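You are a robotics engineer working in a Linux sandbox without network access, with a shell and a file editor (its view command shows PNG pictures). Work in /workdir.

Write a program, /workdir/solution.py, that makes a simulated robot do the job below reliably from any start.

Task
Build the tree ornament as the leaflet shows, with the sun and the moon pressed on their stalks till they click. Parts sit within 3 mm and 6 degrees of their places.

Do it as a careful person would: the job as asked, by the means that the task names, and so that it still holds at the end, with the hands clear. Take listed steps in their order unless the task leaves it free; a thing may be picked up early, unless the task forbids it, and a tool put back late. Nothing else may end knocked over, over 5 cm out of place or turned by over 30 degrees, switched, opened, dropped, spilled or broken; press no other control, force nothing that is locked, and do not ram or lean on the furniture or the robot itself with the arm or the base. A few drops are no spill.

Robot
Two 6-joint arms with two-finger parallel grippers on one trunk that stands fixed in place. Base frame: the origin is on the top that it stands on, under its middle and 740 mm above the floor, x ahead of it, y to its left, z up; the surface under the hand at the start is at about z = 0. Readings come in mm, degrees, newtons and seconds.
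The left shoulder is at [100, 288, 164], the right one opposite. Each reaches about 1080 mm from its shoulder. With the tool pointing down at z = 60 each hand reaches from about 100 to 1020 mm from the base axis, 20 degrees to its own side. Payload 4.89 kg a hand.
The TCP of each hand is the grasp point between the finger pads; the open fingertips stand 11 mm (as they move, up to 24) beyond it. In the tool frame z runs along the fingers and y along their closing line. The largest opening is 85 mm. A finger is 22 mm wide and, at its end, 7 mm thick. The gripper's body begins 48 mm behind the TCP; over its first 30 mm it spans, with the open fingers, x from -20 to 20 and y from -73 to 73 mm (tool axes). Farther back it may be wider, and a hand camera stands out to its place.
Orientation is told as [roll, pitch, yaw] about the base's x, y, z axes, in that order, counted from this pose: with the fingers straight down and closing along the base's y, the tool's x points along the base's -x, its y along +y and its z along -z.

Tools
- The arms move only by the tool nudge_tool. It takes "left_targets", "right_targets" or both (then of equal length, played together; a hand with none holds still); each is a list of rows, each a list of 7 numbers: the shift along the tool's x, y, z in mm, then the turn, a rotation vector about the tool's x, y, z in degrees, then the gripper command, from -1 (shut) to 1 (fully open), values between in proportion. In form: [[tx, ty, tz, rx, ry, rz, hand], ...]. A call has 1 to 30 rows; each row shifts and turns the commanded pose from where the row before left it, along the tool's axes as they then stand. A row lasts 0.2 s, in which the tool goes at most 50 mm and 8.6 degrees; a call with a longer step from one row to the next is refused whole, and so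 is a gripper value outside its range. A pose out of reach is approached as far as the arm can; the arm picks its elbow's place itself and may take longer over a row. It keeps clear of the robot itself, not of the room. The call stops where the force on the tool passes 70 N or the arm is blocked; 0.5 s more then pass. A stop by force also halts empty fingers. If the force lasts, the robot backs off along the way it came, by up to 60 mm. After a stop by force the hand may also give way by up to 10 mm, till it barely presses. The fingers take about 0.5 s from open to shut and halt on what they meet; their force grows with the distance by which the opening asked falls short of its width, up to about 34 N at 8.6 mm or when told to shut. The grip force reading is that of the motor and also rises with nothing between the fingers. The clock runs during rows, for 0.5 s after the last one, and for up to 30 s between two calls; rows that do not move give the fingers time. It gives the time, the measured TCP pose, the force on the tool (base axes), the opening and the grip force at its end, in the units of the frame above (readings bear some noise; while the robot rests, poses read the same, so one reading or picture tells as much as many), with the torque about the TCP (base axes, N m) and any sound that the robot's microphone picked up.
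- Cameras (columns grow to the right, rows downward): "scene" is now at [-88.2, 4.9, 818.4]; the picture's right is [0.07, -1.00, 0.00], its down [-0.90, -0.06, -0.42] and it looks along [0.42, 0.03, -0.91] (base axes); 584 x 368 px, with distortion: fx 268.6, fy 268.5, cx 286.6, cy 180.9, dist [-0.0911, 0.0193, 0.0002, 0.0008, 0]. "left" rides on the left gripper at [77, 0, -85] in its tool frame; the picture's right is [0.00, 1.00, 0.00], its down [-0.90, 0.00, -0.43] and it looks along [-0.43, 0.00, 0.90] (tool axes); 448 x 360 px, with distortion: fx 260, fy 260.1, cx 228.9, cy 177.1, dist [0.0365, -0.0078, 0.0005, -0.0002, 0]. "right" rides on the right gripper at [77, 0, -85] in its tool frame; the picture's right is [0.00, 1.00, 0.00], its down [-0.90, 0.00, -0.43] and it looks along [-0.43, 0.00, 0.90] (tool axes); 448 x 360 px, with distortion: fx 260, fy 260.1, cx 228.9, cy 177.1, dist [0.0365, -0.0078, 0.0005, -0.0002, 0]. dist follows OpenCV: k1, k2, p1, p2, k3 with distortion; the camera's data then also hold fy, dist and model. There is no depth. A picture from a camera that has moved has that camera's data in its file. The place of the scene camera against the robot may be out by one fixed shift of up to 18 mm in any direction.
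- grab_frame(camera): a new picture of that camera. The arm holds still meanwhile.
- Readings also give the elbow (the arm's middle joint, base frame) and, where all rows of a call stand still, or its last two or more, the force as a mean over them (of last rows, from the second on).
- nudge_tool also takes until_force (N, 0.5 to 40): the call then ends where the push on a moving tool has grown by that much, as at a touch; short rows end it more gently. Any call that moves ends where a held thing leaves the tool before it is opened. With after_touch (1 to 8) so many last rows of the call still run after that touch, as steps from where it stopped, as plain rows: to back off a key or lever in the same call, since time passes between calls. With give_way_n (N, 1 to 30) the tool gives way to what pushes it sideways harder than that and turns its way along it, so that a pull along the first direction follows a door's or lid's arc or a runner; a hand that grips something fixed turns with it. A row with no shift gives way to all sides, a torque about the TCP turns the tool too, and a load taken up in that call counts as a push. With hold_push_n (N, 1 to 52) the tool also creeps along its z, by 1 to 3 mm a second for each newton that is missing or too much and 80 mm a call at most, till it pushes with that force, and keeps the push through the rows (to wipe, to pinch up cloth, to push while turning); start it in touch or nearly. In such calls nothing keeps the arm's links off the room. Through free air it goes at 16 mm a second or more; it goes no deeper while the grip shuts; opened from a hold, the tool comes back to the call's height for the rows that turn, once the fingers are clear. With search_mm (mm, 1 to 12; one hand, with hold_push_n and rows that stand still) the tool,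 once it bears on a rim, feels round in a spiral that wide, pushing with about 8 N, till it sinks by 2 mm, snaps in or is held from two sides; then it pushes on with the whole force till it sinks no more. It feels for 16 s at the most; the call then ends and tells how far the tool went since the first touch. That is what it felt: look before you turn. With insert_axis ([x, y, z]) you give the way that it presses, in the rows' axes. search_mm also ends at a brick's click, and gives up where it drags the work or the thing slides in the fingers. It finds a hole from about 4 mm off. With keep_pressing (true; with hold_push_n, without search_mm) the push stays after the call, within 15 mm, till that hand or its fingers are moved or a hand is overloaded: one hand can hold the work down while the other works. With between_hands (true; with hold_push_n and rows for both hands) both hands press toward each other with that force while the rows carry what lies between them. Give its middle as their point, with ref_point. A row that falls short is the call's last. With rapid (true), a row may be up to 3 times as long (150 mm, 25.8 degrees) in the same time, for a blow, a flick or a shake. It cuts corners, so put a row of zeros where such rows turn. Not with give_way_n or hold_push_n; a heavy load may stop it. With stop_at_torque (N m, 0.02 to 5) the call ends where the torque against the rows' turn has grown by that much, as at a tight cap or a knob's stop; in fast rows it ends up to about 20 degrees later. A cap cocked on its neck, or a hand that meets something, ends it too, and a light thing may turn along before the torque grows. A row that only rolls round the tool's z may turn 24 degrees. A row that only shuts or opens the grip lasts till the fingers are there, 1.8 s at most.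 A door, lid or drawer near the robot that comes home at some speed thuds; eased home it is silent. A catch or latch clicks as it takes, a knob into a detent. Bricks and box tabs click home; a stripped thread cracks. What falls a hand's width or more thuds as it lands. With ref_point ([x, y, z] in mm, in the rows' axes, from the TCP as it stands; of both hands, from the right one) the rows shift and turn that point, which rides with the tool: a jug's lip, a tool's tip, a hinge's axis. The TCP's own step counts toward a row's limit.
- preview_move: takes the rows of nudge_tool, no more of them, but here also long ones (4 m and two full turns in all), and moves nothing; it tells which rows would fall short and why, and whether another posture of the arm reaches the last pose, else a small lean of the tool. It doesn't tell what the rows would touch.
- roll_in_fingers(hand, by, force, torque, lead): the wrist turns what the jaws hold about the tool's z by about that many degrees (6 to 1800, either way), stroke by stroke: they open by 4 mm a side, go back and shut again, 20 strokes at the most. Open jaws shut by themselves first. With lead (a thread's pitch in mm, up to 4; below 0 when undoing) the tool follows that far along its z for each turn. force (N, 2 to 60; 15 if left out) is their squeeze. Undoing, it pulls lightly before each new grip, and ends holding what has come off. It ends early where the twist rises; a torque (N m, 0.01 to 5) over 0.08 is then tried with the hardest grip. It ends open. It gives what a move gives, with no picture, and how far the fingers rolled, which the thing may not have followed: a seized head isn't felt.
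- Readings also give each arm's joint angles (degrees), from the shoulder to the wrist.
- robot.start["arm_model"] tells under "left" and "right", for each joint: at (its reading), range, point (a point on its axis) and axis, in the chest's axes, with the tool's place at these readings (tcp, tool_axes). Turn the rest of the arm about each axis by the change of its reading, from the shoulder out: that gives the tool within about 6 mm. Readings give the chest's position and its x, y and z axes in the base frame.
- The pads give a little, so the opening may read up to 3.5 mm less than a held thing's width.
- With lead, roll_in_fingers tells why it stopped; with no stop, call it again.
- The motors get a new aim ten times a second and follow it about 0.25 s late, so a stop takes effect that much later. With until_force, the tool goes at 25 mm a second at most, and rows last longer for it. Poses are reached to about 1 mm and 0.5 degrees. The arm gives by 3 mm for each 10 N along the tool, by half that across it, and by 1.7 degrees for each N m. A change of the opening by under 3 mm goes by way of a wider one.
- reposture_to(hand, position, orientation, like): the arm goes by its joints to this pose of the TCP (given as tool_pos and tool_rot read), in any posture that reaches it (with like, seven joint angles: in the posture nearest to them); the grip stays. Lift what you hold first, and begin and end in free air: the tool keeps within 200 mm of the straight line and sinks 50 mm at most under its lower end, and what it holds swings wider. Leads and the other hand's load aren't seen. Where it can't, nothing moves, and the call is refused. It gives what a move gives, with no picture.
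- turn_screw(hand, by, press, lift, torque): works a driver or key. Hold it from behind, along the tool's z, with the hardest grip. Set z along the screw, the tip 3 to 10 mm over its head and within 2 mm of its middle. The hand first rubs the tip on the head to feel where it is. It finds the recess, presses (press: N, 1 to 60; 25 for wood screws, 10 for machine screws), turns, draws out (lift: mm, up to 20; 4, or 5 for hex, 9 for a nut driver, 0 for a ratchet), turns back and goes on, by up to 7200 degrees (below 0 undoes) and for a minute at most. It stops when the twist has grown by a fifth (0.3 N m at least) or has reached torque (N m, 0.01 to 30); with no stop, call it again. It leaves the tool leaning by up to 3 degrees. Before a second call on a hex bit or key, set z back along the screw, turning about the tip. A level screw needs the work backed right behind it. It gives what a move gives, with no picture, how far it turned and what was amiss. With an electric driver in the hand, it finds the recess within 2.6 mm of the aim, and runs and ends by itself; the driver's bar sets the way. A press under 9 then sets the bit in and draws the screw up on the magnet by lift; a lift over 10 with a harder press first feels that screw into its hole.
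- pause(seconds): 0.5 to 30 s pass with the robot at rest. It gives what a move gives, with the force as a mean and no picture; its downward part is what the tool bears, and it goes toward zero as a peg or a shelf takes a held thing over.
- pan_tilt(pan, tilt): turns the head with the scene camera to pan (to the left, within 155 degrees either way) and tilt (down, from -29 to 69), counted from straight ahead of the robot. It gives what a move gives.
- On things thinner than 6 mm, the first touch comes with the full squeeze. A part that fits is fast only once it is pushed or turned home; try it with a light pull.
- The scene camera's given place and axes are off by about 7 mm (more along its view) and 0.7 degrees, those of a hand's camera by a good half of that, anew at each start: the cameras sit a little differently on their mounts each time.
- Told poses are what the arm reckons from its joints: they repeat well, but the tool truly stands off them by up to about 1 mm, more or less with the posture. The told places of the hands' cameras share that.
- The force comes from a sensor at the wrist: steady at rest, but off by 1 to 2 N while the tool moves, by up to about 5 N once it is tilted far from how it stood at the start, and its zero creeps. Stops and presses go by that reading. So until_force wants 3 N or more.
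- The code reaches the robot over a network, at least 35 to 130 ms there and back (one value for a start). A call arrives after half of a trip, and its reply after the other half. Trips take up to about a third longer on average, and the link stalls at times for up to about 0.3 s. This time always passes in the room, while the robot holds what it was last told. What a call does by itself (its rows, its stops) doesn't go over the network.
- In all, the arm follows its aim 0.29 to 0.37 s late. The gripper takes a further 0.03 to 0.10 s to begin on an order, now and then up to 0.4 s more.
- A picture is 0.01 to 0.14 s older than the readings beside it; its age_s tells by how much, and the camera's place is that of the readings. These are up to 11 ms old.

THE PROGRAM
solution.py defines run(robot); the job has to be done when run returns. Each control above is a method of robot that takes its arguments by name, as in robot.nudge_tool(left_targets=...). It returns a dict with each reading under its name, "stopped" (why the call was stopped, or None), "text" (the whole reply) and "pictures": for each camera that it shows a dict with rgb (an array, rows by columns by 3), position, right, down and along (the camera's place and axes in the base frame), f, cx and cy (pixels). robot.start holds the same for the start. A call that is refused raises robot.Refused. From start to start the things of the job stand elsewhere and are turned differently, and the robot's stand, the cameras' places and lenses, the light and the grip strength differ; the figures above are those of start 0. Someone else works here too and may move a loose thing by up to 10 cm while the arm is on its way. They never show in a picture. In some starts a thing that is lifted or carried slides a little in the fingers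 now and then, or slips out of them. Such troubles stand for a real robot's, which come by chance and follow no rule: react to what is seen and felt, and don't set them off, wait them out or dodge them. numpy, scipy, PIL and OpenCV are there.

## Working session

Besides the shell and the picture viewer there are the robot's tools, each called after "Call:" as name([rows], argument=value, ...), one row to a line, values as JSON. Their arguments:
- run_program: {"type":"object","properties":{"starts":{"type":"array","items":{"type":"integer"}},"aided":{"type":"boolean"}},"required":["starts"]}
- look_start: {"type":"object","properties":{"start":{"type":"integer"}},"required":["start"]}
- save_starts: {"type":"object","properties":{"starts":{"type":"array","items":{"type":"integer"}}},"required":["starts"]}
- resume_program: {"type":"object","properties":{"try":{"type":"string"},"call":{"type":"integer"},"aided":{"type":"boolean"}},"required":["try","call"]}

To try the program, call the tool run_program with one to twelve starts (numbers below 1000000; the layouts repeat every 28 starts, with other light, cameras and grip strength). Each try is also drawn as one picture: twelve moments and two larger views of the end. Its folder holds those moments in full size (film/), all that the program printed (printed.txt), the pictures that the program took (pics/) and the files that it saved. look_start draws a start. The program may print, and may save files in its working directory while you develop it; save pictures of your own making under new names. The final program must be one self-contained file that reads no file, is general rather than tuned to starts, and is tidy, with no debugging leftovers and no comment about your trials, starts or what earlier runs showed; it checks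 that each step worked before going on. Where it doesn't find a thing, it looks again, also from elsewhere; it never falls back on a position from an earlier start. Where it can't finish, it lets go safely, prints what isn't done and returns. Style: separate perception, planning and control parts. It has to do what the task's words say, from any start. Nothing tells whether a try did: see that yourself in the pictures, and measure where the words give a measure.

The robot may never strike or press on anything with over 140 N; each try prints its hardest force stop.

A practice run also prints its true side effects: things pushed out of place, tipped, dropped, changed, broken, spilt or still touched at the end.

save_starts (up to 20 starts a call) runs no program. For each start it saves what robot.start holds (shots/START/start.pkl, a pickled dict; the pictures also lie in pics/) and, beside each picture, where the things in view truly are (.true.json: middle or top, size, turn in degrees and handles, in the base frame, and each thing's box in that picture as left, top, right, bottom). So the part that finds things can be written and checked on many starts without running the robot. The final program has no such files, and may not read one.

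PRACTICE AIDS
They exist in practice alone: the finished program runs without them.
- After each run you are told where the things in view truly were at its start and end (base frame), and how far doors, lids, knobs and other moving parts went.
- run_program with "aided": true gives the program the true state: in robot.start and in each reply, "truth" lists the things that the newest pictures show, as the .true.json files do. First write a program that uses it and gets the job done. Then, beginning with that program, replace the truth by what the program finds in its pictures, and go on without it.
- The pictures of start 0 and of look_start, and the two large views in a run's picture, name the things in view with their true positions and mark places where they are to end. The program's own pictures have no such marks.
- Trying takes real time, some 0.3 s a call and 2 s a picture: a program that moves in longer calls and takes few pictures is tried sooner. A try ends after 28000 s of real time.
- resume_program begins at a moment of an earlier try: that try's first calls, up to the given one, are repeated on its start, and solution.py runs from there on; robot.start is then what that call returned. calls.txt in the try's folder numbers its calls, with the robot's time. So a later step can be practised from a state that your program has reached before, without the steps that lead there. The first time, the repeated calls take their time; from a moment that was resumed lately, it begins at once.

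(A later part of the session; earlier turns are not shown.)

```bash
cd /workdir && cat src/e_planning.py src/f_control.py
```

```text
# ======================================================================================
# Planning
# ======================================================================================

REST = np.array([-8.0, -15, 95, 80, 90, 0])     # joint angles that keep an arm out of the way
ALOFT = np.array([60.0, -25, 75, 50, 90, 0])    # the same with its shoulder drawn back from the table
FREE_GAP, WORK_GAP = 12.0, 1.5                  # the room kept on the way and at a part
HOVER = 28.0                                    # how high over its seat's rim a part waits
FINGER_ROOM = 8.0                               # how much wider than a part the fingers open
MEETING_PLACE = np.array([330.0, 0, 380])       # where one hand shows a part to the other
ATTITUDES = leaning(range(0, 360, 15), range(-96, 97, 12))


def tilt(tools):
    return angle_between(z_axis(tools), -Z)


def bearing(azimuth, slant):
    """The direction that leans from straight up by a slant, toward an azimuth."""
    return z_axis(turn(Z, azimuth) @ turn(Y, slant))


def working_gripper(width):
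    """Spheres that cover the gripper as it shuts on a part or lets it go."""
    return np.unique(np.vstack([gripper_spheres(width + room) for room in (0, FINGER_ROOM)]), axis=0)


class Planner:
    """Chooses poses and ways for one arm among solids, while the other arm stands still."""
    SELF_GAP = 25.0         # the robot lets no arm come nearer to itself
    TRAVEL_COSTS = np.array([0.12, 0.03, 0.03, 0.05, 0.05, 0.04])       # for each degree of each joint

    def __init__(self, kinematics, joints, solids, other_arm):
        self.kinematics, self.joints, self.solids, self.other_arm = kinematics, joints, solids + MAST, other_arm

    def room(self, joints, carried):
        """The least gap that the arm and what it carries leave, in each posture."""
        spheres = self.kinematics.spheres(joints, carried)[:, sum(Kinematics.SPHERES[:2]):]
        centres, radii = spheres[..., :3], spheres[..., 3]
        hand = slice(-len(carried) - sum(Kinematics.SPHERES[6:]), None)
        own = [(segment_distance(centres[:, hand], a[:, None], b[:, None]) - radii[:, hand]).min(axis=1) - radius
               for a, b, radius in self.kinematics.forward(joints)[1][:4]]
        distances, nearest = KDTree(self.other_arm[:, :3]).query(centres, k=3)
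        other = (distances - self.other_arm[nearest, 3] - radii[..., None]).min(axis=(1, 2))
        keels = 10 * gap_to(self.solids, self.kinematics.keels(joints), 0)      # they run true and need little room
        itself = np.min([*own, other], axis=0) - self.SELF_GAP
        return np.min([gap_to(self.solids, centres, radii), keels, itself], axis=0)

    def price(self, tools, costs, carried, gap, rise=0.0):
        """Costs of tool poses with travel and tightness added. A cost is infinite where the tool
        lacks the gap on its way straight up by the rise, or where cheaper poses will do."""
        joints, allowed = self.kinematics.inverse(tools)
        costs = np.where(allowed, costs + np.abs(joints - self.joints) @ self.TRAVEL_COSTS, np.inf)
        order = np.argsort(costs)[:np.isfinite(costs).sum()]
        prices = np.full(len(tools), np.inf)
        for first in range(0, len(order), 200):
            live = order[first:first + 200]
            least = np.full(len(live), np.inf)
            for height in np.linspace(0, rise, 1 + int(np.ceil(rise / 14))):
                joints, allowed = self.kinematics.inverse(raised(tools[live], height))
                least = np.minimum(least, self.room(joints, carried) * allowed)
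                live, least = live[least >= gap], least[least >= gap]
            prices[live] = costs[live] + 30 * gap / least
            if np.isfinite(prices).sum() >= 10:
                break
        return prices

    def cheapest(self, tools, costs, carried, gap, rise=0.0):
        costs = self.price(tools, costs, carried, gap, rise)
        if np.isinf(costs.min()):
            raise Setback("there is no room for the hand")
        return tools[costs.argmin()]

    @staticmethod
    def _facing(points, axis, targets, directions, attitudes=ATTITUDES):
        """Tool poses that bring points of the tool frame to targets, and by how many degrees an
        axis of that frame then misses the nearest of the directions."""
        tools = np.reshape(shift(targets)[..., None, :, :] @ attitudes @ shift(-points)[..., None, :, :], (-1, 4, 4))
        return tools, angle_between(tools[:, None, :3, :3] @ axis, directions).min(axis=1)

    def viewpoint(self, points, directions, distance, carried, screens):
        """A tool pose whose camera sees the points from about that far off, in one of the directions."""
        distances = distance + np.array([0, 50, 110])
        tools, misses = self._facing(CAMERA_PLACE + np.outer(distances, CLEAR_SIGHT), -CLEAR_SIGHT,
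                                     points.mean(axis=0), directions)
        unseen = hidden(screens, apply(tools, [CAMERA_PLACE]), points).mean(axis=1)
        costs = misses + 0.1 * tilt(tools) + 0.2 * np.repeat(distances, len(ATTITUDES)) + 80 * unseen
        lowest = np.min(apply(tools, carried[:, :3])[..., 2] - carried[:, 3], axis=1)
        return self.cheapest(tools, np.where((misses < 75) & (lowest > 65), costs, np.inf), carried, FREE_GAP)

    def display(self, shape, grip, carried):
        """A tool pose that shows a held part to the other hand, and the direction to see it from:
        a ball from below the fingertips, any other part from the side."""
        across = self.kinematics.side * Y
        middle, where = apply(grip, [shape.middle]), MEETING_PLACE - 40 * across
        if isinstance(shape, Ball):
            sideways = np.vstack([ATTITUDES @ turn(Z, spin) for spin in (90, -90)])
            tools, misses = self._facing(middle, Z, where, across, sideways)
            tool = self.cheapest(tools, misses - tilt(tools) / 4, carried, FREE_GAP)
            return tool, z_axis(tool)
        tools, misses = self._facing(middle, Y, where, np.array([across, -across]))
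        return self.cheapest(tools, misses + 0.3 * tilt(tools), carried, FREE_GAP), across

    def offering(self, grip, carried):
        """A tool pose that holds a part upright by its foot, for the other hand to take."""
        tools = raised(shift(MEETING_PLACE), -110) @ turn(Z, np.arange(0, 360, 10)) @ inv(grip)
        return self.cheapest(tools, angle_between(z_axis(tools), X + self.kinematics.side * Y), carried, FREE_GAP)

    def placement(self, shape, grip, seat):
        """The best tool pose that holds a part in a seat, or None."""
        tools = seat @ turn(Z, shape.turns) @ inv(grip)
        costs = np.where(tilt(tools) < 45, tilt(tools), np.inf)
        costs = self.price(tools, costs, working_gripper(shape.width), WORK_GAP, shape.depth + HOVER)
        return tools[costs.argmin()] if np.isfinite(costs).any() else None

    def grasp(self, shape, pose, seat, rise):
        """The best tool pose for taking a part, or None. One that can also seat it comes first."""
        width = shape.grip_width(pose)
        tools = shape.foot_grasps(pose) if shape.has_fallen(pose) else shape.grasps(pose)
        tools = tools @ shift(-fingertip(width) * Z)
        aside, _, beyond = apply(inv(tools) @ pose, [shape.middle])[:, 0].T
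        costs = angle_between(z_axis(tools), -z_axis(pose)) + 0.3 * tilt(tools) + 2 * beyond + np.abs(aside)
        costs = self.price(tools, costs, working_gripper(width), WORK_GAP, rise)
        ranked = tools[np.argsort(costs)[:min(20, np.isfinite(costs).sum())]]
        seating = (tool for tool in ranked if self.placement(shape, inv(tool) @ pose, seat) is not None)
        return next(chain(seating, ranked), None)

    def set_down(self, ball, grip, spots):
        """A tool pose that sets a ball on one of the spots with its flat as far down as may be."""
        tools, leans = self._facing(place(grip), z_axis(grip), spots, Z)
        heights = ball.radius * np.cos(np.maximum(np.arccos(ball.flat / ball.radius) - np.radians(leans), 0))
        crowding = 1500 / np.maximum(gap_to(self.solids, spots[:, None] + 70 * Z, 0), 1)
        costs = leans + np.repeat(crowding, len(ATTITUDES))
        costs[(tilt(tools) > 65) | (leans > angle_between(z_axis(grip), -Z) + 1)] = np.inf
        return self.cheapest(raised(tools, heights[:, None]), costs, working_gripper(ball.width), WORK_GAP, HOVER)

    def route(self, tool, carried):
        """Tool poses, one for each row, that lead round all obstacles to a pose."""
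        ends = np.vstack([self.joints, self.kinematics.inverse(tool)[0]])
        stops = self._stops(ends)
        nodes = np.vstack([ends, stops[self.room(stops, carried) > FREE_GAP / 3]])
        for gap in (FREE_GAP, FREE_GAP / 3):
            legs = self._shortest_way(nodes, carried, gap)
            if legs:
                return self._paced(*map(np.concatenate, zip(*legs)))
        raise Setback("there is no clear way for the arm")

    def _stops(self, ends):
        """Postures that a way may pass: above and round both ends, and high over the table."""
        offsets = np.vstack([np.outer((30, 70, 130, 200, 300), Z), 120 * bearing(np.arange(0, 360, 72), 50)])
        beside, allowed = self.kinematics.inverse(shift(offsets)[:, None] @ self.kinematics.forward(ends)[0])
        high = np.array([[pan, *REST[1:5], spin] for pan in (*ends[:, 0], 15) for spin in ends[:, 5]])
        rocked = [high[:4] + (0, lift, -lift, 0, 0, 0) for lift in (14, -27)]       # these lift the keels
        return np.vstack([beside[allowed], high, *rocked, (ends + high[[0, 3]]) / 2])

    def _shortest_way(self, nodes, carried, gap):
        """Postures and gaps along each leg from the first node to the second, or None. A leg is
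        checked only when the shortest way wants it; next to a tight end it may be tight too."""
        hands = apply(self.kinematics.forward(nodes)[0], [0 * Z, -Kinematics.HAND * Z])
        lengths = norm(hands[:, None] - hands, axis=-1).max(axis=-1) + norm(nodes[:, None] - nodes, axis=-1) / 2 + 20
        end_gaps, legs = np.clip(self.room(nodes[:2], carried), (-np.inf, 0), WORK_GAP) - 1, {}
        while len(legs) < 250:
            totals, previous = dijkstra(lengths, indices=0, return_predecessors=True)
            if np.isinf(totals[1]):
                break
            way = [(previous[1], 1)]
            while way[0][0] != 0:
                way.insert(0, (previous[way[0][0]], way[0][0]))
            if all(leg in legs for leg in way):
                return [legs[leg] for leg in way]
            a, b = next(leg for leg in way if leg not in legs)
            joints = np.linspace(nodes[a], nodes[b], 2 + int(lengths[a, b] / 6))
            legs[a, b] = joints, self.room(joints, carried)
            near_ends = np.min(end_gaps + norm(joints[:, None] - nodes[:2], axis=-1) / 2, axis=1)
            if np.any(legs[a, b][1] < np.minimum(gap, near_ends)):
                lengths[a, b] = lengths[b, a] = np.inf
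        return None

    def _paced(self, joints, gaps):
        """Rows along a way: short where it is tight and toward the end, since the arm lags."""
        tools = self.kinematics.forward(joints)[0]
        moved = norm(np.diff(apply(tools, [0 * Z, 100 * Z, CAMERA_PLACE]), axis=0), axis=-1).max(axis=1)
        turned = norm(rotation_vector(inv(tools[:-1]) @ tools[1:]), axis=1)
        to_go = np.cumsum(moved[::-1])[::-1]
        strides = np.minimum(np.clip(1.5 * gaps[1:], 10, 46), 6 + 0.7 * to_go)
        clock = np.r_[0, np.cumsum(np.maximum(moved / strides, turned / 8.3))]
        ticks = np.linspace(0, clock[-1], 2 + int(clock[-1]))[1:]
        return self.kinematics.forward(np.transpose([np.interp(ticks, clock, angles) for angles in joints.T]))[0]


# ======================================================================================
# Control
# ======================================================================================

class Arm:
    """Moves one arm and its gripper, and keeps track of the part that it holds."""
    MOST_ROWS = 30

    def __init__(self, robot, hand):
        self.robot, self.hand = robot, hand
        self.kinematics = Kinematics(hand, robot.start)
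        self.load = None            # the part in the fingers
        self.grip = None            # its pose in the tool frame
        self.load_width = 0.0
        self.sure_of_grip = False
        self._read(robot.start)
        self.asked_opening = min(self.opening, WIDE_OPEN)

    def _read(self, reply):
        roll, pitch, yaw = reply[f"{self.hand}_tool_rot"]
        turned = turn(Z, yaw) @ turn(Y, pitch) @ turn(X, roll)
        self.pose = shift(reply[f"{self.hand}_tool_pos"]) @ turned @ POINTING_DOWN
        self.joints = self.kinematics.inverse(self.pose)[0][0]
        self.opening = reply[f"{self.hand}_opening"]

    def carried(self):
        """Spheres in the tool frame that cover the gripper and its load."""
        if not self.load:
            return gripper_spheres(self.asked_opening)
        centres, radii = np.hsplit(self.load.shape.spheres, [3])
        return np.vstack([gripper_spheres(self.load_width), np.c_[apply(self.grip, centres), radii]])

    def holds_by_foot(self):
        return self.load.shape.has_fallen(POINTING_DOWN @ self.grip)

    def spheres(self, joints=None):
        """Spheres that cover the arm and its gripper, as it stands or in another posture."""
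        return self.kinematics.spheres(self.joints if joints is None else joints, gripper_spheres(self.opening))[0]

    def follow(self, poses, **options):
        """Goes through tool poses, one in each row. Returns why it stopped early, or None."""
        steps = inv([self.pose, *poses[:-1]]) @ poses
        command = np.full(len(steps), 2 * self.asked_opening / WIDE_OPEN - 1)
        rows = np.c_[place(steps), rotation_vector(steps), command].tolist()
        for first in range(0, len(rows), self.MOST_ROWS):
            reply = self.robot.nudge_tool(**{f"{self.hand}_targets": rows[first:first + self.MOST_ROWS]}, **options)
            self._read(reply)
            if self.load:
                self._watch_load(reply)
            if reply["stopped"]:
                return reply["stopped"]
            if "out of reach" in reply["text"]:
                raise Setback(f"the {self.hand} arm cannot reach")
        return None

    def _watch_load(self, reply):
        part = self.load
        part.pose = self.pose @ self.grip
        part.clicked |= "snap" in reply["text"]
        if self.opening < self.load_width - 4.5:
            self.load = part.pose = None
            raise Setback(f"the {part.name} slipped out of the fingers")

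    def line(self, goal, stride, **options):
        """Goes straight to a tool pose in rows of about that length."""
        step = inv(self.pose) @ goal
        count = 1 + int(max(norm(place(step)) / stride, norm(rotation_vector(step)) / 4))
        shares = np.arange(1, count + 1) / count
        return self.follow(self.pose @ shift(np.outer(shares, place(step))) @ turn(rotation_vector(step), shares),
                           **options)

    def rise(self, height, stride=8):
        self.line(raised(self.pose, height), stride)

    def feel_for_hole(self, force):
        """Presses straight down and feels round till the held part sinks."""
        self.follow([self.pose] * 2, hold_push_n=force, search_mm=3, insert_axis=(-Z @ self.pose[:3, :3]).tolist())

    def release(self):
        self.load, self.asked_opening = None, self.load_width + FINGER_ROOM
        self.follow([self.pose])

    def lower_and_release(self, farthest):
        """Goes down till the load touches something, lets it go and draws back."""
        self.line(raised(self.pose, -farthest), 3, until_force=4)
        self.release()
        self.rise(45)

    def shut_on(self, part, grip):
        self.load_width, self.asked_opening = part.shape.grip_width(part.pose), 0.0
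        self.follow([self.pose] * 2)
        if not -4.0 < self.opening - self.load_width < 2.0:
            self.release()
            raise Setback(f"the fingers did not shut on the {part.name}")
        self.load, self.grip, part.stands_in = part, grip, None


class Rig:
    """Both arms and the cameras. One arm moves at a time."""

    def __init__(self, robot, world):
        self.robot, self.world = robot, world
        self.arms = [Arm(robot, hand) for hand in HANDS]
        self.mounts = {camera: np.eye(4) for camera in ("scene", *HANDS)}

    def other(self, arm):
        return self.arms[1 - self.arms.index(arm)]

    def nearest_arm(self, point):
        return min(self.arms, key=lambda arm: norm(arm.kinematics.shoulder - point))

    def planner(self, arm, *without, other_at=None):
        solids = self.world.solids(arm.load, *without)
        return Planner(arm.kinematics, arm.joints, solids, self.other(arm).spheres(other_at))

    def travel(self, arm, tool):
        if arm.follow(self.planner(arm).route(tool, arm.carried())):
            raise Setback(f"the {arm.hand} arm was stopped on its way")

    def park(self, arm, posture=REST):
        if np.abs(arm.joints - posture)[:5].max() > 3:
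            self.travel(arm, arm.kinematics.forward(posture)[0][0])

    def give_room(self, arm, posture=REST):
        self.park(self.other(arm), posture)

    def view(self, camera):
        picture = self.robot.grab_frame(camera=camera)["pictures"][camera]
        return View(picture, self.mounts[camera], np.vstack([arm.spheres() for arm in self.arms]))

    def look(self, arm, points, directions, distance, subject=None):
        """Takes a hand's camera to see points from about that far off, in one of the directions."""
        carried = arm.carried() if arm.load else np.vstack([arm.carried(), gripper_spheres(WIDE_OPEN)])
        screens = self.world.solids(subject, arm.load) + MAST
        self.travel(arm, self.planner(arm).viewpoint(points, directions, distance, carried, screens))
        if not arm.load:
            arm.asked_opening = WIDE_OPEN
        arm.follow([arm.pose])
        return self.view(arm.hand)
```

```bash
cd /workdir && cat src/g_job.py
```

```text
# ======================================================================================
# The job
# ======================================================================================

class Surveyor:
    """Takes the cameras where they are needed and keeps the world model true."""

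    def __init__(self, rig, world):
        self.rig, self.world = rig, world
        self.sure_of_kit = False

    def fit(self, thing, views, *slacks, guesses=(), mount_slack=FIXED):
        """A thing's pose as the views show it, within the first slack that makes its outline fit."""
        solids = self.world.solids(thing) + MAST
        for slack in slacks:
            fits = [fit_outline(views, thing.shape, guess, slack, solids, mount_slack)
                    for guess in (thing.pose, *guesses)]
            pose, agreement = max(fits, key=lambda fit: fit[1])
            if agreement > thing.shape.agreement:
                return pose
        raise Setback(f"the {thing.name} is not where it was expected")

    def refine(self, thing, views, *slacks, **options):
        self.world.move(thing, self.fit(thing, views, *slacks, **options))

    def overviews(self):
        """Views of the table: the scene camera's, then the hand cameras' from one place after another."""
        for arm in self.rig.arms:
            self.rig.park(arm)
        yield self.rig.view("scene")
        for arm in self.rig.arms:
            for x, y, azimuth in ((200, 330, 0), (430, 300, 180), (400, 60, 180), (90, 130, 0)):
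                point = np.array([x, -arm.kinematics.side * y, BASE_TOP + 5])
                self.rig.give_room(arm)
                with suppress(Setback):
                    yield self.rig.look(arm, point[None], bearing(azimuth, 20), 330)

    def survey(self):
        """Finds the kit and the leaflet, and calibrates the cameras on the kit."""
        world = self.world
        self.rig.robot.pan_tilt(pan=0, tilt=66)
        overviews = self.overviews()
        scene = next(overviews)
        self.spot_large(world.leaflet, scene)
        if not any(self.spot_large(world.base, view) for view in chain([scene], overviews)):
            raise Setback("the ornament base was not found")
        if world.board.pose is None:
            world.move(world.board, world.base.pose)
        for arm in self.rig.arms:
            self.calibrate(arm)
        self.refine(world.board, [scene], FIXED, mount_slack=SCENE_MOUNT)
        self.rig.mounts["scene"] = scene.mount
        self.spot_large(world.leaflet, scene)
        for part in world.parts:
            if part.pose is None:
                part.pose = next(iter(self.sightings(part, scene)), None)
        self.sure_of_kit = True

    def spot_large(self, thing, view):
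        """Takes a rough pose for the base or the leaflet from a view. Returns whether it shows there."""
        poses = spot(view, thing.shape, MAST)
        if poses:
            self.world.move(thing, poses[0])
        return bool(poses)

    def calibrate(self, arm):
        """Fits a hand camera's mount, the base's pose and the board's to views from several sides."""
        base, side = self.world.base, arm.kinematics.side
        self.rig.give_room(arm)
        views = [self.rig.look(arm, apply(base.pose, [45 * Z]), bearing(180, 20), 290)]
        self.spot_large(base, views[0])
        views += [self.rig.look(arm, apply(base.pose, [45 * Z]), bearing(side * azimuth, slant), 230)
                  for azimuth, slant in ((-100, 50), (170, 40), (70, 25))]
        self.refine(base, views, SPOTTED, mount_slack=HAND_MOUNT)
        self.rig.mounts[arm.hand] = views[0].mount
        self.refine(self.world.board, views, MEASURED, 5 * SPOTTED, guesses=[base.pose])

    def check_base(self, arm):
        """Corrects the base's pose from where a hand now is. If it is gone, a new survey is due."""
        self.sure_of_kit = False
        self.refine(self.world.base, [self.rig.view(arm.hand)], MEASURED)
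        self.sure_of_kit = True

    def check_unmoved(self, arm, part):
        """Makes sure, as far as a hand's camera now sees it, that a part still lies where it did."""
        view = self.rig.view(arm.hand)
        if len(view.visible_outline(part.shape, part.pose, self.world.solids(part))[0]) > 30:
            self.fit(part, [view], MEASURED)

    def look_round(self, arm, part, directions, count, spacing=0):
        """Views of a part from up to so many of the directions, that many degrees apart."""
        points = apply(part.pose, part.shape.spheres[:, :3])
        views = []
        while len(views) < count and len(directions):
            views.append(self.rig.look(arm, points, directions, 160 + norm(np.ptp(points, axis=0)) / 3, part))
            angles = angle_between(directions, views[-1].eye - points.mean(axis=0))
            directions = directions[angles > max(spacing, angles.min())]
        return views

    def measure(self, arm, part, *slacks):
        """Looks closely at a part from several sides and corrects its pose."""
        directions = bearing(np.arange(0, 360, 15), 45)
        if isinstance(part.shape, Half):
            directions = directions[np.abs(directions @ part.pose[:3, 0]) > 0.45]
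        if isinstance(part.shape, Ball) and part.lies_loose():
            views = self.look_round(arm, part, bearing(np.arange(0, 360, 15), 56), 3, 70)
        else:
            views = self.look_round(arm, part, directions, 2, 50)
        self.refine_part(part, views, *slacks)

    def refine_part(self, part, views, *slacks):
        """Corrects a part's pose from views. Returns whether they show which way round it is."""
        if not isinstance(part.shape, Ball):
            self.refine(part, views, *slacks)
            return True
        self.refine(part, views, *(slack * (1, 1, 1, 0, 0, 0) for slack in slacks))
        socket = find_socket(views, part.shape, place(part.pose), self.world.solids(part))
        if socket is not None:
            part.pose = shift(place(part.pose)) @ turn_onto(-Z, socket)
        return socket is not None

    def sightings(self, part, view):
        """Poses in which a view seems to show a part lying loose."""
        return spot(view, part.shape, self.world.solids(part) + MAST, self.world.surface)

    def visit(self, part):
        """Measures a part with the nearer hand: first from above if it lies loose, since it may have moved."""
        arm = self.rig.nearest_arm(place(part.pose))
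        self.rig.give_room(arm)
        if not part.lies_loose():
            self.measure(arm, part, STANDING, DISTURBED)
            return
        poses = self.sightings(part, self.rig.look(arm, apply(part.pose, [part.shape.middle]), Z, 230, part))
        if not poses:
            raise Setback(f"the {part.name} is not where it was expected")
        if norm(place(poses[0] - part.pose)) > 6 or not isinstance(part.shape, Ball):
            part.pose = poses[0]
        self.measure(arm, part, FALLEN)

    def find(self, part):
        """Measures a part where it was last seen, or else searches the table for it."""
        last_known = part.pose, part.clicked
        if part.pose is not None:
            with suppress(Setback):
                return self.visit(part)
        for view in self.overviews():
            for pose in self.sightings(part, view):
                part.pose, part.clicked = pose, False
                with suppress(Setback):
                    return self.visit(part)
                part.pose, part.clicked = last_known
        self.sure_of_kit = False
        raise Setback(f"the {part.name} was not found")

    def inspect_grip(self, arm):
        """Shows a held part to the other hand's camera to learn how it sits in the fingers."""
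        part, other = arm.load, self.rig.other(arm)
        tool, front = self.rig.planner(arm).display(part.shape, arm.grip, arm.carried())
        self.rig.travel(arm, tool)
        views = self.look_round(other, part, front + np.outer((0.65, -0.65), tool[:3, 0]), 2)
        slack = DISTURBED if isinstance(part.shape, Ball) else DISPLAYED
        arm.sure_of_grip = self.refine_part(part, views, slack, 3 * slack)
        seen = inv(arm.pose) @ part.pose
        under_a_pad = turn(X, 90)       # where a ball's socket is if it does not show
        arm.grip = shift(place(seen) * (1, 0, 1)) @ (attitude(seen) if arm.sure_of_grip else under_a_pad)
        self.rig.give_room(arm)


class Builder:
    """Takes each part to its seat and sees that it sits there."""
    ATTEMPTS = 10

    def __init__(self, robot):
        self.world = World()
        self.rig = Rig(robot, self.world)
        self.surveyor = Surveyor(self.rig, self.world)
        self.troubles = Setback, robot.Refused

    def take(self, arm, part, tool, rise):
        """Takes a part from above, from where it lies or stands or out of the other hand, and lifts it."""
        giver = self.rig.other(arm)
        arm.asked_opening = part.shape.grip_width(part.pose) + FINGER_ROOM
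        self.rig.travel(arm, raised(tool, rise + 15))
        if part.lies_loose():
            self.surveyor.check_unmoved(arm, part)
        try:
            if arm.line(raised(tool, 12), 8, until_force=8) or arm.line(tool, 4, until_force=8):
                raise Setback(f"the fingers met something on their way to the {part.name}")
            arm.shut_on(part, inv(tool) @ part.pose)
            arm.sure_of_grip = self.world.stands_true(part) and not giver.load
            if giver.load:
                giver.release()
        finally:
            arm.rise(rise)

    def pick(self, part):
        """Takes a part with the nearer arm if it can, else with the farther one. Returns that arm."""
        shape, seat, near = part.shape, self.world.seat(part), self.rig.nearest_arm(place(part.pose))
        over_seat = norm(place(part.pose - seat)[:2]) < 10
        rise = HOVER + max(HOLE_DEPTH, shape.depth * over_seat)
        for arm, posture in ((near, REST), (self.rig.other(near), REST), (self.rig.other(near), ALOFT)):
            tool = self.rig.planner(arm, part, other_at=posture).grasp(shape, part.pose, seat, rise)
            if tool is not None:
                self.rig.give_room(arm, posture)
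                planned_for = place(part.pose)
                if arm is not near:
                    self.surveyor.measure(arm, part, MEASURED)
                self.take(arm, part, shift(place(part.pose) - planned_for) @ tool, rise)
                return arm
        raise Setback(f"no hand can get at the {part.name}")

    def hand_over(self, giver):
        """Passes a part that was taken by its foot to the other hand, upright. Returns that arm."""
        part, taker = giver.load, self.rig.other(giver)
        self.rig.give_room(giver)
        self.rig.travel(giver, self.rig.planner(giver).offering(giver.grip, giver.carried()))
        self.surveyor.measure(taker, part, DISTURBED, 3 * DISTURBED)
        giver.grip = inv(giver.pose) @ part.pose
        rise = HOLE_DEPTH + HOVER
        tool = self.rig.planner(taker, part).grasp(part.shape, part.pose, self.world.seat(part), rise)
        if tool is None:
            raise Setback(f"the {taker.hand} hand cannot take over the {part.name}")
        self.take(taker, part, tool, rise)
        self.rig.give_room(taker)
        return taker

    def insert(self, arm, tool):
        """Lowers a held part into its seat by touch, and lets it go there."""
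        part, shape = arm.load, arm.load.shape
        in_seat = inv(self.world.seat(part)) @ tool
        self.rig.travel(arm, raised(tool, shape.depth + HOVER))
        arm.line(raised(tool, shape.depth + HOVER), 4)
        self.surveyor.check_base(arm)
        tool = self.world.seat(part) @ in_seat
        arm.sure_of_grip = False
        try:
            self.push_home(arm, tool)
            arm.release()
            part.pose = self.world.seat(part)
        finally:
            arm.line(raised(tool, shape.depth + HOVER) if arm.load else raised(arm.pose, 60), 10)

    @staticmethod
    def push_home(arm, tool):
        """Goes down to a tool pose till the held part bears in its seat; a ball, till it clicks."""
        part, shape = arm.load, arm.load.shape

        def stuck():
            return not part.clicked and place(arm.pose - tool)[2] > min(0.55 * shape.depth, 8)

        arm.line(raised(tool, shape.depth + 12), 4, until_force=6)
        touched = arm.line(raised(tool, -10), 3 if shape.depth < 20 else 4, until_force=6)
        if stuck():
            arm.feel_for_hole(8)
        if stuck() or not (touched or part.clicked):
            raise Setback(f"the {part.name} did not go into its seat")
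        if isinstance(shape, Ball) and not part.clicked:
            arm.line(raised(arm.pose, -8), 2, until_force=22)
            if not part.clicked:
                raise Setback(f"the {part.name} did not click")

    def set_down(self, arm):
        """Lets a held part go: a ball on a spare spot with its flat nearer the table, to be taken
        again; any other part in its holder, or lying if it is held by its foot."""
        part, planner, board = arm.load, self.rig.planner(arm), self.world.board
        if isinstance(part.shape, Ball):
            tool = planner.set_down(part.shape, arm.grip, self.world.spare_spots())
        else:
            rest = World.SPARE_STRIP @ part.shape.lying if arm.holds_by_foot() else part.holder
            tool = planner.placement(part.shape, arm.grip, board.pose @ rest)
        if tool is None:
            raise Setback(f"there is no place for the {part.name}")
        self.rig.travel(arm, raised(tool, HOLDER_HEIGHT + HOVER))
        arm.lower_and_release(HOLDER_HEIGHT + HOVER + 2)

    def deliver(self, arm):
        """Seats a held part and measures it there. One that cannot be seated as it is held is set down."""
        part = arm.load

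        def placement():
            return self.rig.planner(arm).placement(part.shape, arm.grip, self.world.seat(part))

        tool = placement()
        if tool is not None and not arm.sure_of_grip:
            self.surveyor.inspect_grip(arm)
            tool = placement()
        if tool is None:
            self.set_down(arm)
            raise Setback(f"the {part.name} has to be taken another way")
        self.insert(arm, tool)
        self.surveyor.measure(arm, part, INSERTED)

    def attempt(self, part):
        """Takes a part, from wherever it is now, to its seat."""
        if not self.surveyor.sure_of_kit:
            self.surveyor.survey()
        arm = next((arm for arm in self.rig.arms if arm.load is part), None)
        if arm is None:
            self.surveyor.find(part)
            if self.world.sits(part):
                return
            arm = self.pick(part)
        self.deliver(self.hand_over(arm) if arm.holds_by_foot() else arm)
        if not self.world.sits(part):
            raise Setback(f"the {part.name} does not sit right")

    def mount(self, part):
        for _ in range(self.ATTEMPTS):
            try:
                self.attempt(part)
            except self.troubles as trouble:
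                print(f"Trying again: {trouble}.")
            else:
                part.stands_in = self.world.base
                return
        raise Setback(f"the {part.name} could not be seated")

    def clear_hands(self):
        """Sets down whatever is still held and takes both arms out of the way."""
        for arm in sorted(self.rig.arms, key=lambda arm: arm.load is not None):
            with suppress(*self.troubles):
                if arm.load:
                    self.set_down(arm)
            with suppress(*self.troubles):
                if arm.load:
                    arm.lower_and_release(place(arm.pose)[2])
                self.rig.park(arm)


def run(robot):
    builder = Builder(robot)
    world = builder.world
    try:
        for part in world.parts:
            builder.mount(part)
    except Setback as setback:
        print(f"Giving up: {setback}.")
    builder.clear_hands()
    missing = [part.name for part in world.parts if part.stands_in is not world.base]
    print(f"Not done: {', '.join(missing)}." if missing else "The ornament is built.")
```

```bash
cd /workdir && cat dev/build.sh dev/wrap.py dev/rec.py dev/lib.py; cat dev/t31.py; ls /tmp/x*.py; ls runs | tail -30
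```

```text
#!/bin/bash
cd /workdir; python - "$@" <<'P'
import glob,sys
s='\n\n\n'.join(open(f).read().strip('\n') for f in sorted(glob.glob('src/*.py')))+'\n'
if sys.argv[1:]!=['final']: s+=open('dev/wrap.py').read()+''.join(open(f).read() for f in sys.argv[1:])
compile(s,'x','exec'); open('solution.py','w').write(s); print(s.count('\n'),'lines')
P


# ---- development logging (not part of the final program) ----
import sys as _s, pickle as _p, time as _t, traceback as _tb, re as _re
np.set_printoptions(precision=1, suppress=True, linewidth=200)
_LOG = open('log.txt', 'w'); _S = dict(t=0, truth=[], n=0, k=0, rig=None, pic=0); _REC = []
def _log(*a): _LOG.write(' '.join(map(str, (_S['k'], f"{_S['t']:.0f}s", *a))) + '\n'); _LOG.flush()
_print = print
def print(*a): _log('PRINT', *a); _print(*a)
_NAMES = {'short stalk': 'short walnut', 'long stalk': 'long walnut', 'moon': 'white moon', 'sun': 'orange sun', 'short wooden half': 'short wooden', 'right wooden half': 'tall', 'left wooden half': 'tall', 'teal resin half': 'teal', 'left resin half': 'green', 'right resin half': 'green', 'ornament base': 'blue orn', 'parts board': 'ornament parts'}
def _vs(thing):
    if thing.pose is None or thing.name not in _NAMES: return ''
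    sh = thing.shape; m = (sh.radius - sh.flat) / 2 * Z if isinstance(sh, Ball) else sh.middle if isinstance(sh, Piece) else (2, 0, 28) if isinstance(sh, Base) else (0, 0, 15)
    c = apply(thing.pose, [m])[0]; T = [t for t in _S['truth'] if t['name'].startswith(_NAMES[thing.name])]
    s = f'{thing.name} {c} tilt {angle_between(z_axis(thing.pose), Z):.1f}'
    if T: t = min(T, key=lambda t: norm(t['centre'] - c)); s += f" ERR {c - t['centre']} ttilt {t['tilt']}"
    return s
class _Robot:
    def __init__(s, r): s.r = r; s.start = r.start; s.Refused = r.Refused
    def __getattr__(s, name):
        def call(**k):
            o = getattr(s.r, name)(**k); _S['k'] += 1; _S['t'] = o.get('time', _S['t']); _S['truth'] = o.get('truth', _S['truth']); _S['o'] = o
            if name == 'grab_frame': _S['pic'] += 1
            return o
        return call
_read = Arm._read
def _r(self, o):
    _read(self, o)
    if o is not _S.get('o'): return
    h = self.hand; st = [f.name for f in _tb.extract_stack()[-6:-2] if not f.name.startswith('_')]
    ex = ' '.join(l for l in o['text'].split('\n') if not l.startswith(('time', 'left_', 'right_', 'chest', 'head', 'left joints', 'right joints')))
    ex = _re.sub(r'\((left|right) hand\): |; the commanded pose.*', '', ex).replace('the force on the tool changed by as much as was asked', 'TOUCH')
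    if self.load: self.load.pose = self.pose @ self.grip
    _log(h[0], '.'.join(st[-3:]), place(self.pose), 'F', np.array(o[h + '_ft_force']), 'op', o[h + '_opening'], o[h + '_grip_force'], _vs(self.load) if self.load else '', ex)
Arm._read = _r
_vi = View.__init__
def _v(self, picture, mount, spheres): _vi(self, picture, mount, spheres); self.n = _S['pic']; _REC.append(('view', self.n, mount, spheres.astype(np.float32)))
View.__init__ = _v
def _sol(solids): return np.array([np.r_[s.pose.ravel(), s.half, s.radius] for s in solids], np.float32)
def _nm(shape): return next((k for k, v in globals().items() if v is shape), type(shape).__name__)
_fit = fit_outline
def fit_outline(views, shape, pose, slack, solids, mount_slack=FIXED):
    _REC.append(('fit', _S['k'], [v.n for v in views], _nm(shape), pose, slack, _sol(solids), mount_slack, _S['truth']))
    p, a = _fit(views, shape, pose, slack, solids, mount_slack)
    _log('FIT', _nm(shape), [v.n for v in views], f'agree {a:.2f} moved', place(p - pose), rotation_vector(p @ inv(pose)), *(['mount', place(views[0].mount), rotation_vector(views[0].mount)] if np.any(mount_slack) else []))
    return p, a
_ref = Surveyor.refine
def _rf(self, thing, *a, **k): r = _ref(self, thing, *a, **k); _log('SEEN', _vs(thing)); return r
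Surveyor.refine = _rf
_spot = spot
def spot(view, shape, solids, *a, **k):
    r = _spot(view, shape, solids, *a, **k); _REC.append(('spot', _S['k'], view.n, _nm(shape), view.mount, _sol(solids))); _log('SPOT', _nm(shape), view.n, *[place(p).round() for p in r]); return r
_sock = find_socket
def find_socket(*a):
    r = _sock(*a); _log('SOCKET', None if r is None else f'{angle_between(r, -Z):.0f}'); return r
_run = run
def run(robot):
    try: _run(_Robot(robot))
    except Exception: _log(_tb.format_exc()); raise
    finally: _log('CPU', round(_t.process_time())); _p.dump(_REC, open('rec.dat', 'wb'))
exec(open('/workdir/dev/lib.py').read())
from PIL import Image
class Rec:
    def __init__(s,d):
        s.d=d if os.path.isdir(d) else glob.glob(f'/workdir/runs/{d}')[0]; s.R=pickle.load(open(s.d+'/rec.dat','rb'))
        s.pics=sorted([f for f in glob.glob(s.d+'/pics/*.png') if not os.path.basename(f).startswith('000_')],key=lambda f:int(os.path.basename(f).split('_')[0]))
        s.fits=[r for r in s.R if r[0]=='fit']; s.spots=[r for r in s.R if r[0]=='spot']
    def view(s,n):
        r=[r for r in s.R if r[0]=='view' and r[1]==n][0]; f=s.pics[n-1]; p=json.load(open(f[:-4]+'.json')); p['rgb']=np.array(Image.open(f).convert('RGB'))
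        v=View(p,r[2],r[3].astype(float)); v.rgb=p['rgb']; v.n=n; v.f=f; return v
def solids_of(a): return [Solid(r[:16].reshape(4,4).astype(float),r[16:19].astype(float),float(r[19])) for r in a]
def shape_of(n): return globals()[n] if n.isupper() else globals()[n]()
import glob,pickle,json,time,os,sys
for _f in sorted(glob.glob('/workdir/src/*.py')): exec(compile(open(_f).read(),_f,'exec'))
np.set_printoptions(precision=2,suppress=True,linewidth=200)
def truth(s):
    T={}
    for c in ('scene','left','right'):
        for t in json.load(open(f'/workdir/shots/{s}/pics/000_{c}.true.json'))['things']: T[t['name']]=t
    for n,o in (('blue ornament base',(2,0)),('teal resin tree half',(-90,-210)),('short wooden tree half',(-90,210))):
        if n in T: T['B']=np.array([T[n]['centre'][0]-o[0],T[n]['centre'][1]-o[1],0.])
    if s==8: T['orange sun ball']=dict(centre=[192,319,17],tilt=0,yaw=0)
    if s==12: T['orange sun ball']=dict(centre=[189,299,31],tilt=0,yaw=0)
    return T
S0=pickle.load(open('/workdir/shots/0/start.pkl','rb'))
KIN={h:Kinematics(h,S0) for h in HANDS}
def rspheres(o): return np.vstack([KIN[h].spheres(np.delete(o[h+'_joint angles'],2),gripper_spheres(o[h+'_opening']))[0] for h in HANDS])
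def pview(f,cam=None,mount=np.eye(4)):
    o=pickle.load(open(f,'rb')); p=o['pictures'][cam] if cam else list(o['pictures'].values())[0]
    if 'right_joint angles' in o: sp=rspheres(o)
    else:
        v=View(p,mount,np.zeros((0,4))); C=shift(CAMERA_PLACE); C[:3,:3]=np.c_[[0,1,0],[-.903,0,-.43],[-.43,0,.903]]
        sp=gripper_spheres(85); sp[:,:3]=apply(v.told@inv(C),sp[:,:3])
    v=View(p,mount,sp); v.o=o; v.rgb=p['rgb']; return v
def yaw(p): return np.degrees(np.arctan2(p[1,0],p[0,0]))
def draw(v,items,sc=2,crop=None):
    im=cv2.resize(np.ascontiguousarray(v.rgb[...,::-1]),None,fx=sc,fy=sc,interpolation=cv2.INTER_CUBIC)
    for P,col in items:
        for u in v.project(P): cv2.circle(im,tuple(np.int32(((u+.5)*sc-.5)*16)),16,col,-1,cv2.LINE_AA,4)
    if crop:
        c=(v.project(items[0][0]).mean(0)+.5)*sc; im=cv2.getRectSubPix(im,(crop,crop),tuple(np.round(c)))
    return im
def sheet(ims,cols,out='/workdir/v/m.png'):
    H=max(i.shape[0] for i in ims);W=max(i.shape[1] for i in ims)
    ims=[np.pad(i,((0,H-i.shape[0]),(0,W-i.shape[1]),(0,0))) for i in ims]
    ims+=[ims[0]*0]*(-len(ims)%cols)
    cv2.imwrite(out,np.vstack([np.hstack(ims[r:r+cols]) for r in range(0,len(ims),cols)]))
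exec(open('/workdir/dev/rec.py').read())
ims=[]
for d in sorted(glob.glob('runs/016*')):
    r=Rec(d)
    for o in pickle.load(open(d+'/drop.dat','rb')):
        if o['i'] in (2,3): continue
        v=r.view(o['views'][min(3,len(o['views'])-1)]); c=v.project(np.array([o['t']['centre']]))[0]
        im=cv2.getRectSubPix(np.ascontiguousarray(v.rgb[...,::-1]),(190,190),tuple(c)); cv2.putText(im,f"{d.split('start')[1]}:{o['i']} t{o['t']['tilt']}",(2,12),0,.45,(0,0,255),1); ims.append(im)
sheet(ims,8)
/tmp/x1.py
/tmp/x2.py
012_start7
013_start7
014_start24
015_start21
015_start27
015_start3
015_start32
015_start37
015_start41
015_start42
015_start43
015_start44
015_start45
015_start47
015_start51
016_start0
016_start1
016_start11
016_start12
016_start13
016_start18
016_start26
016_start6
017_start0
017_start1
017_start11
017_start12
017_start13
017_start18
017_start6
```

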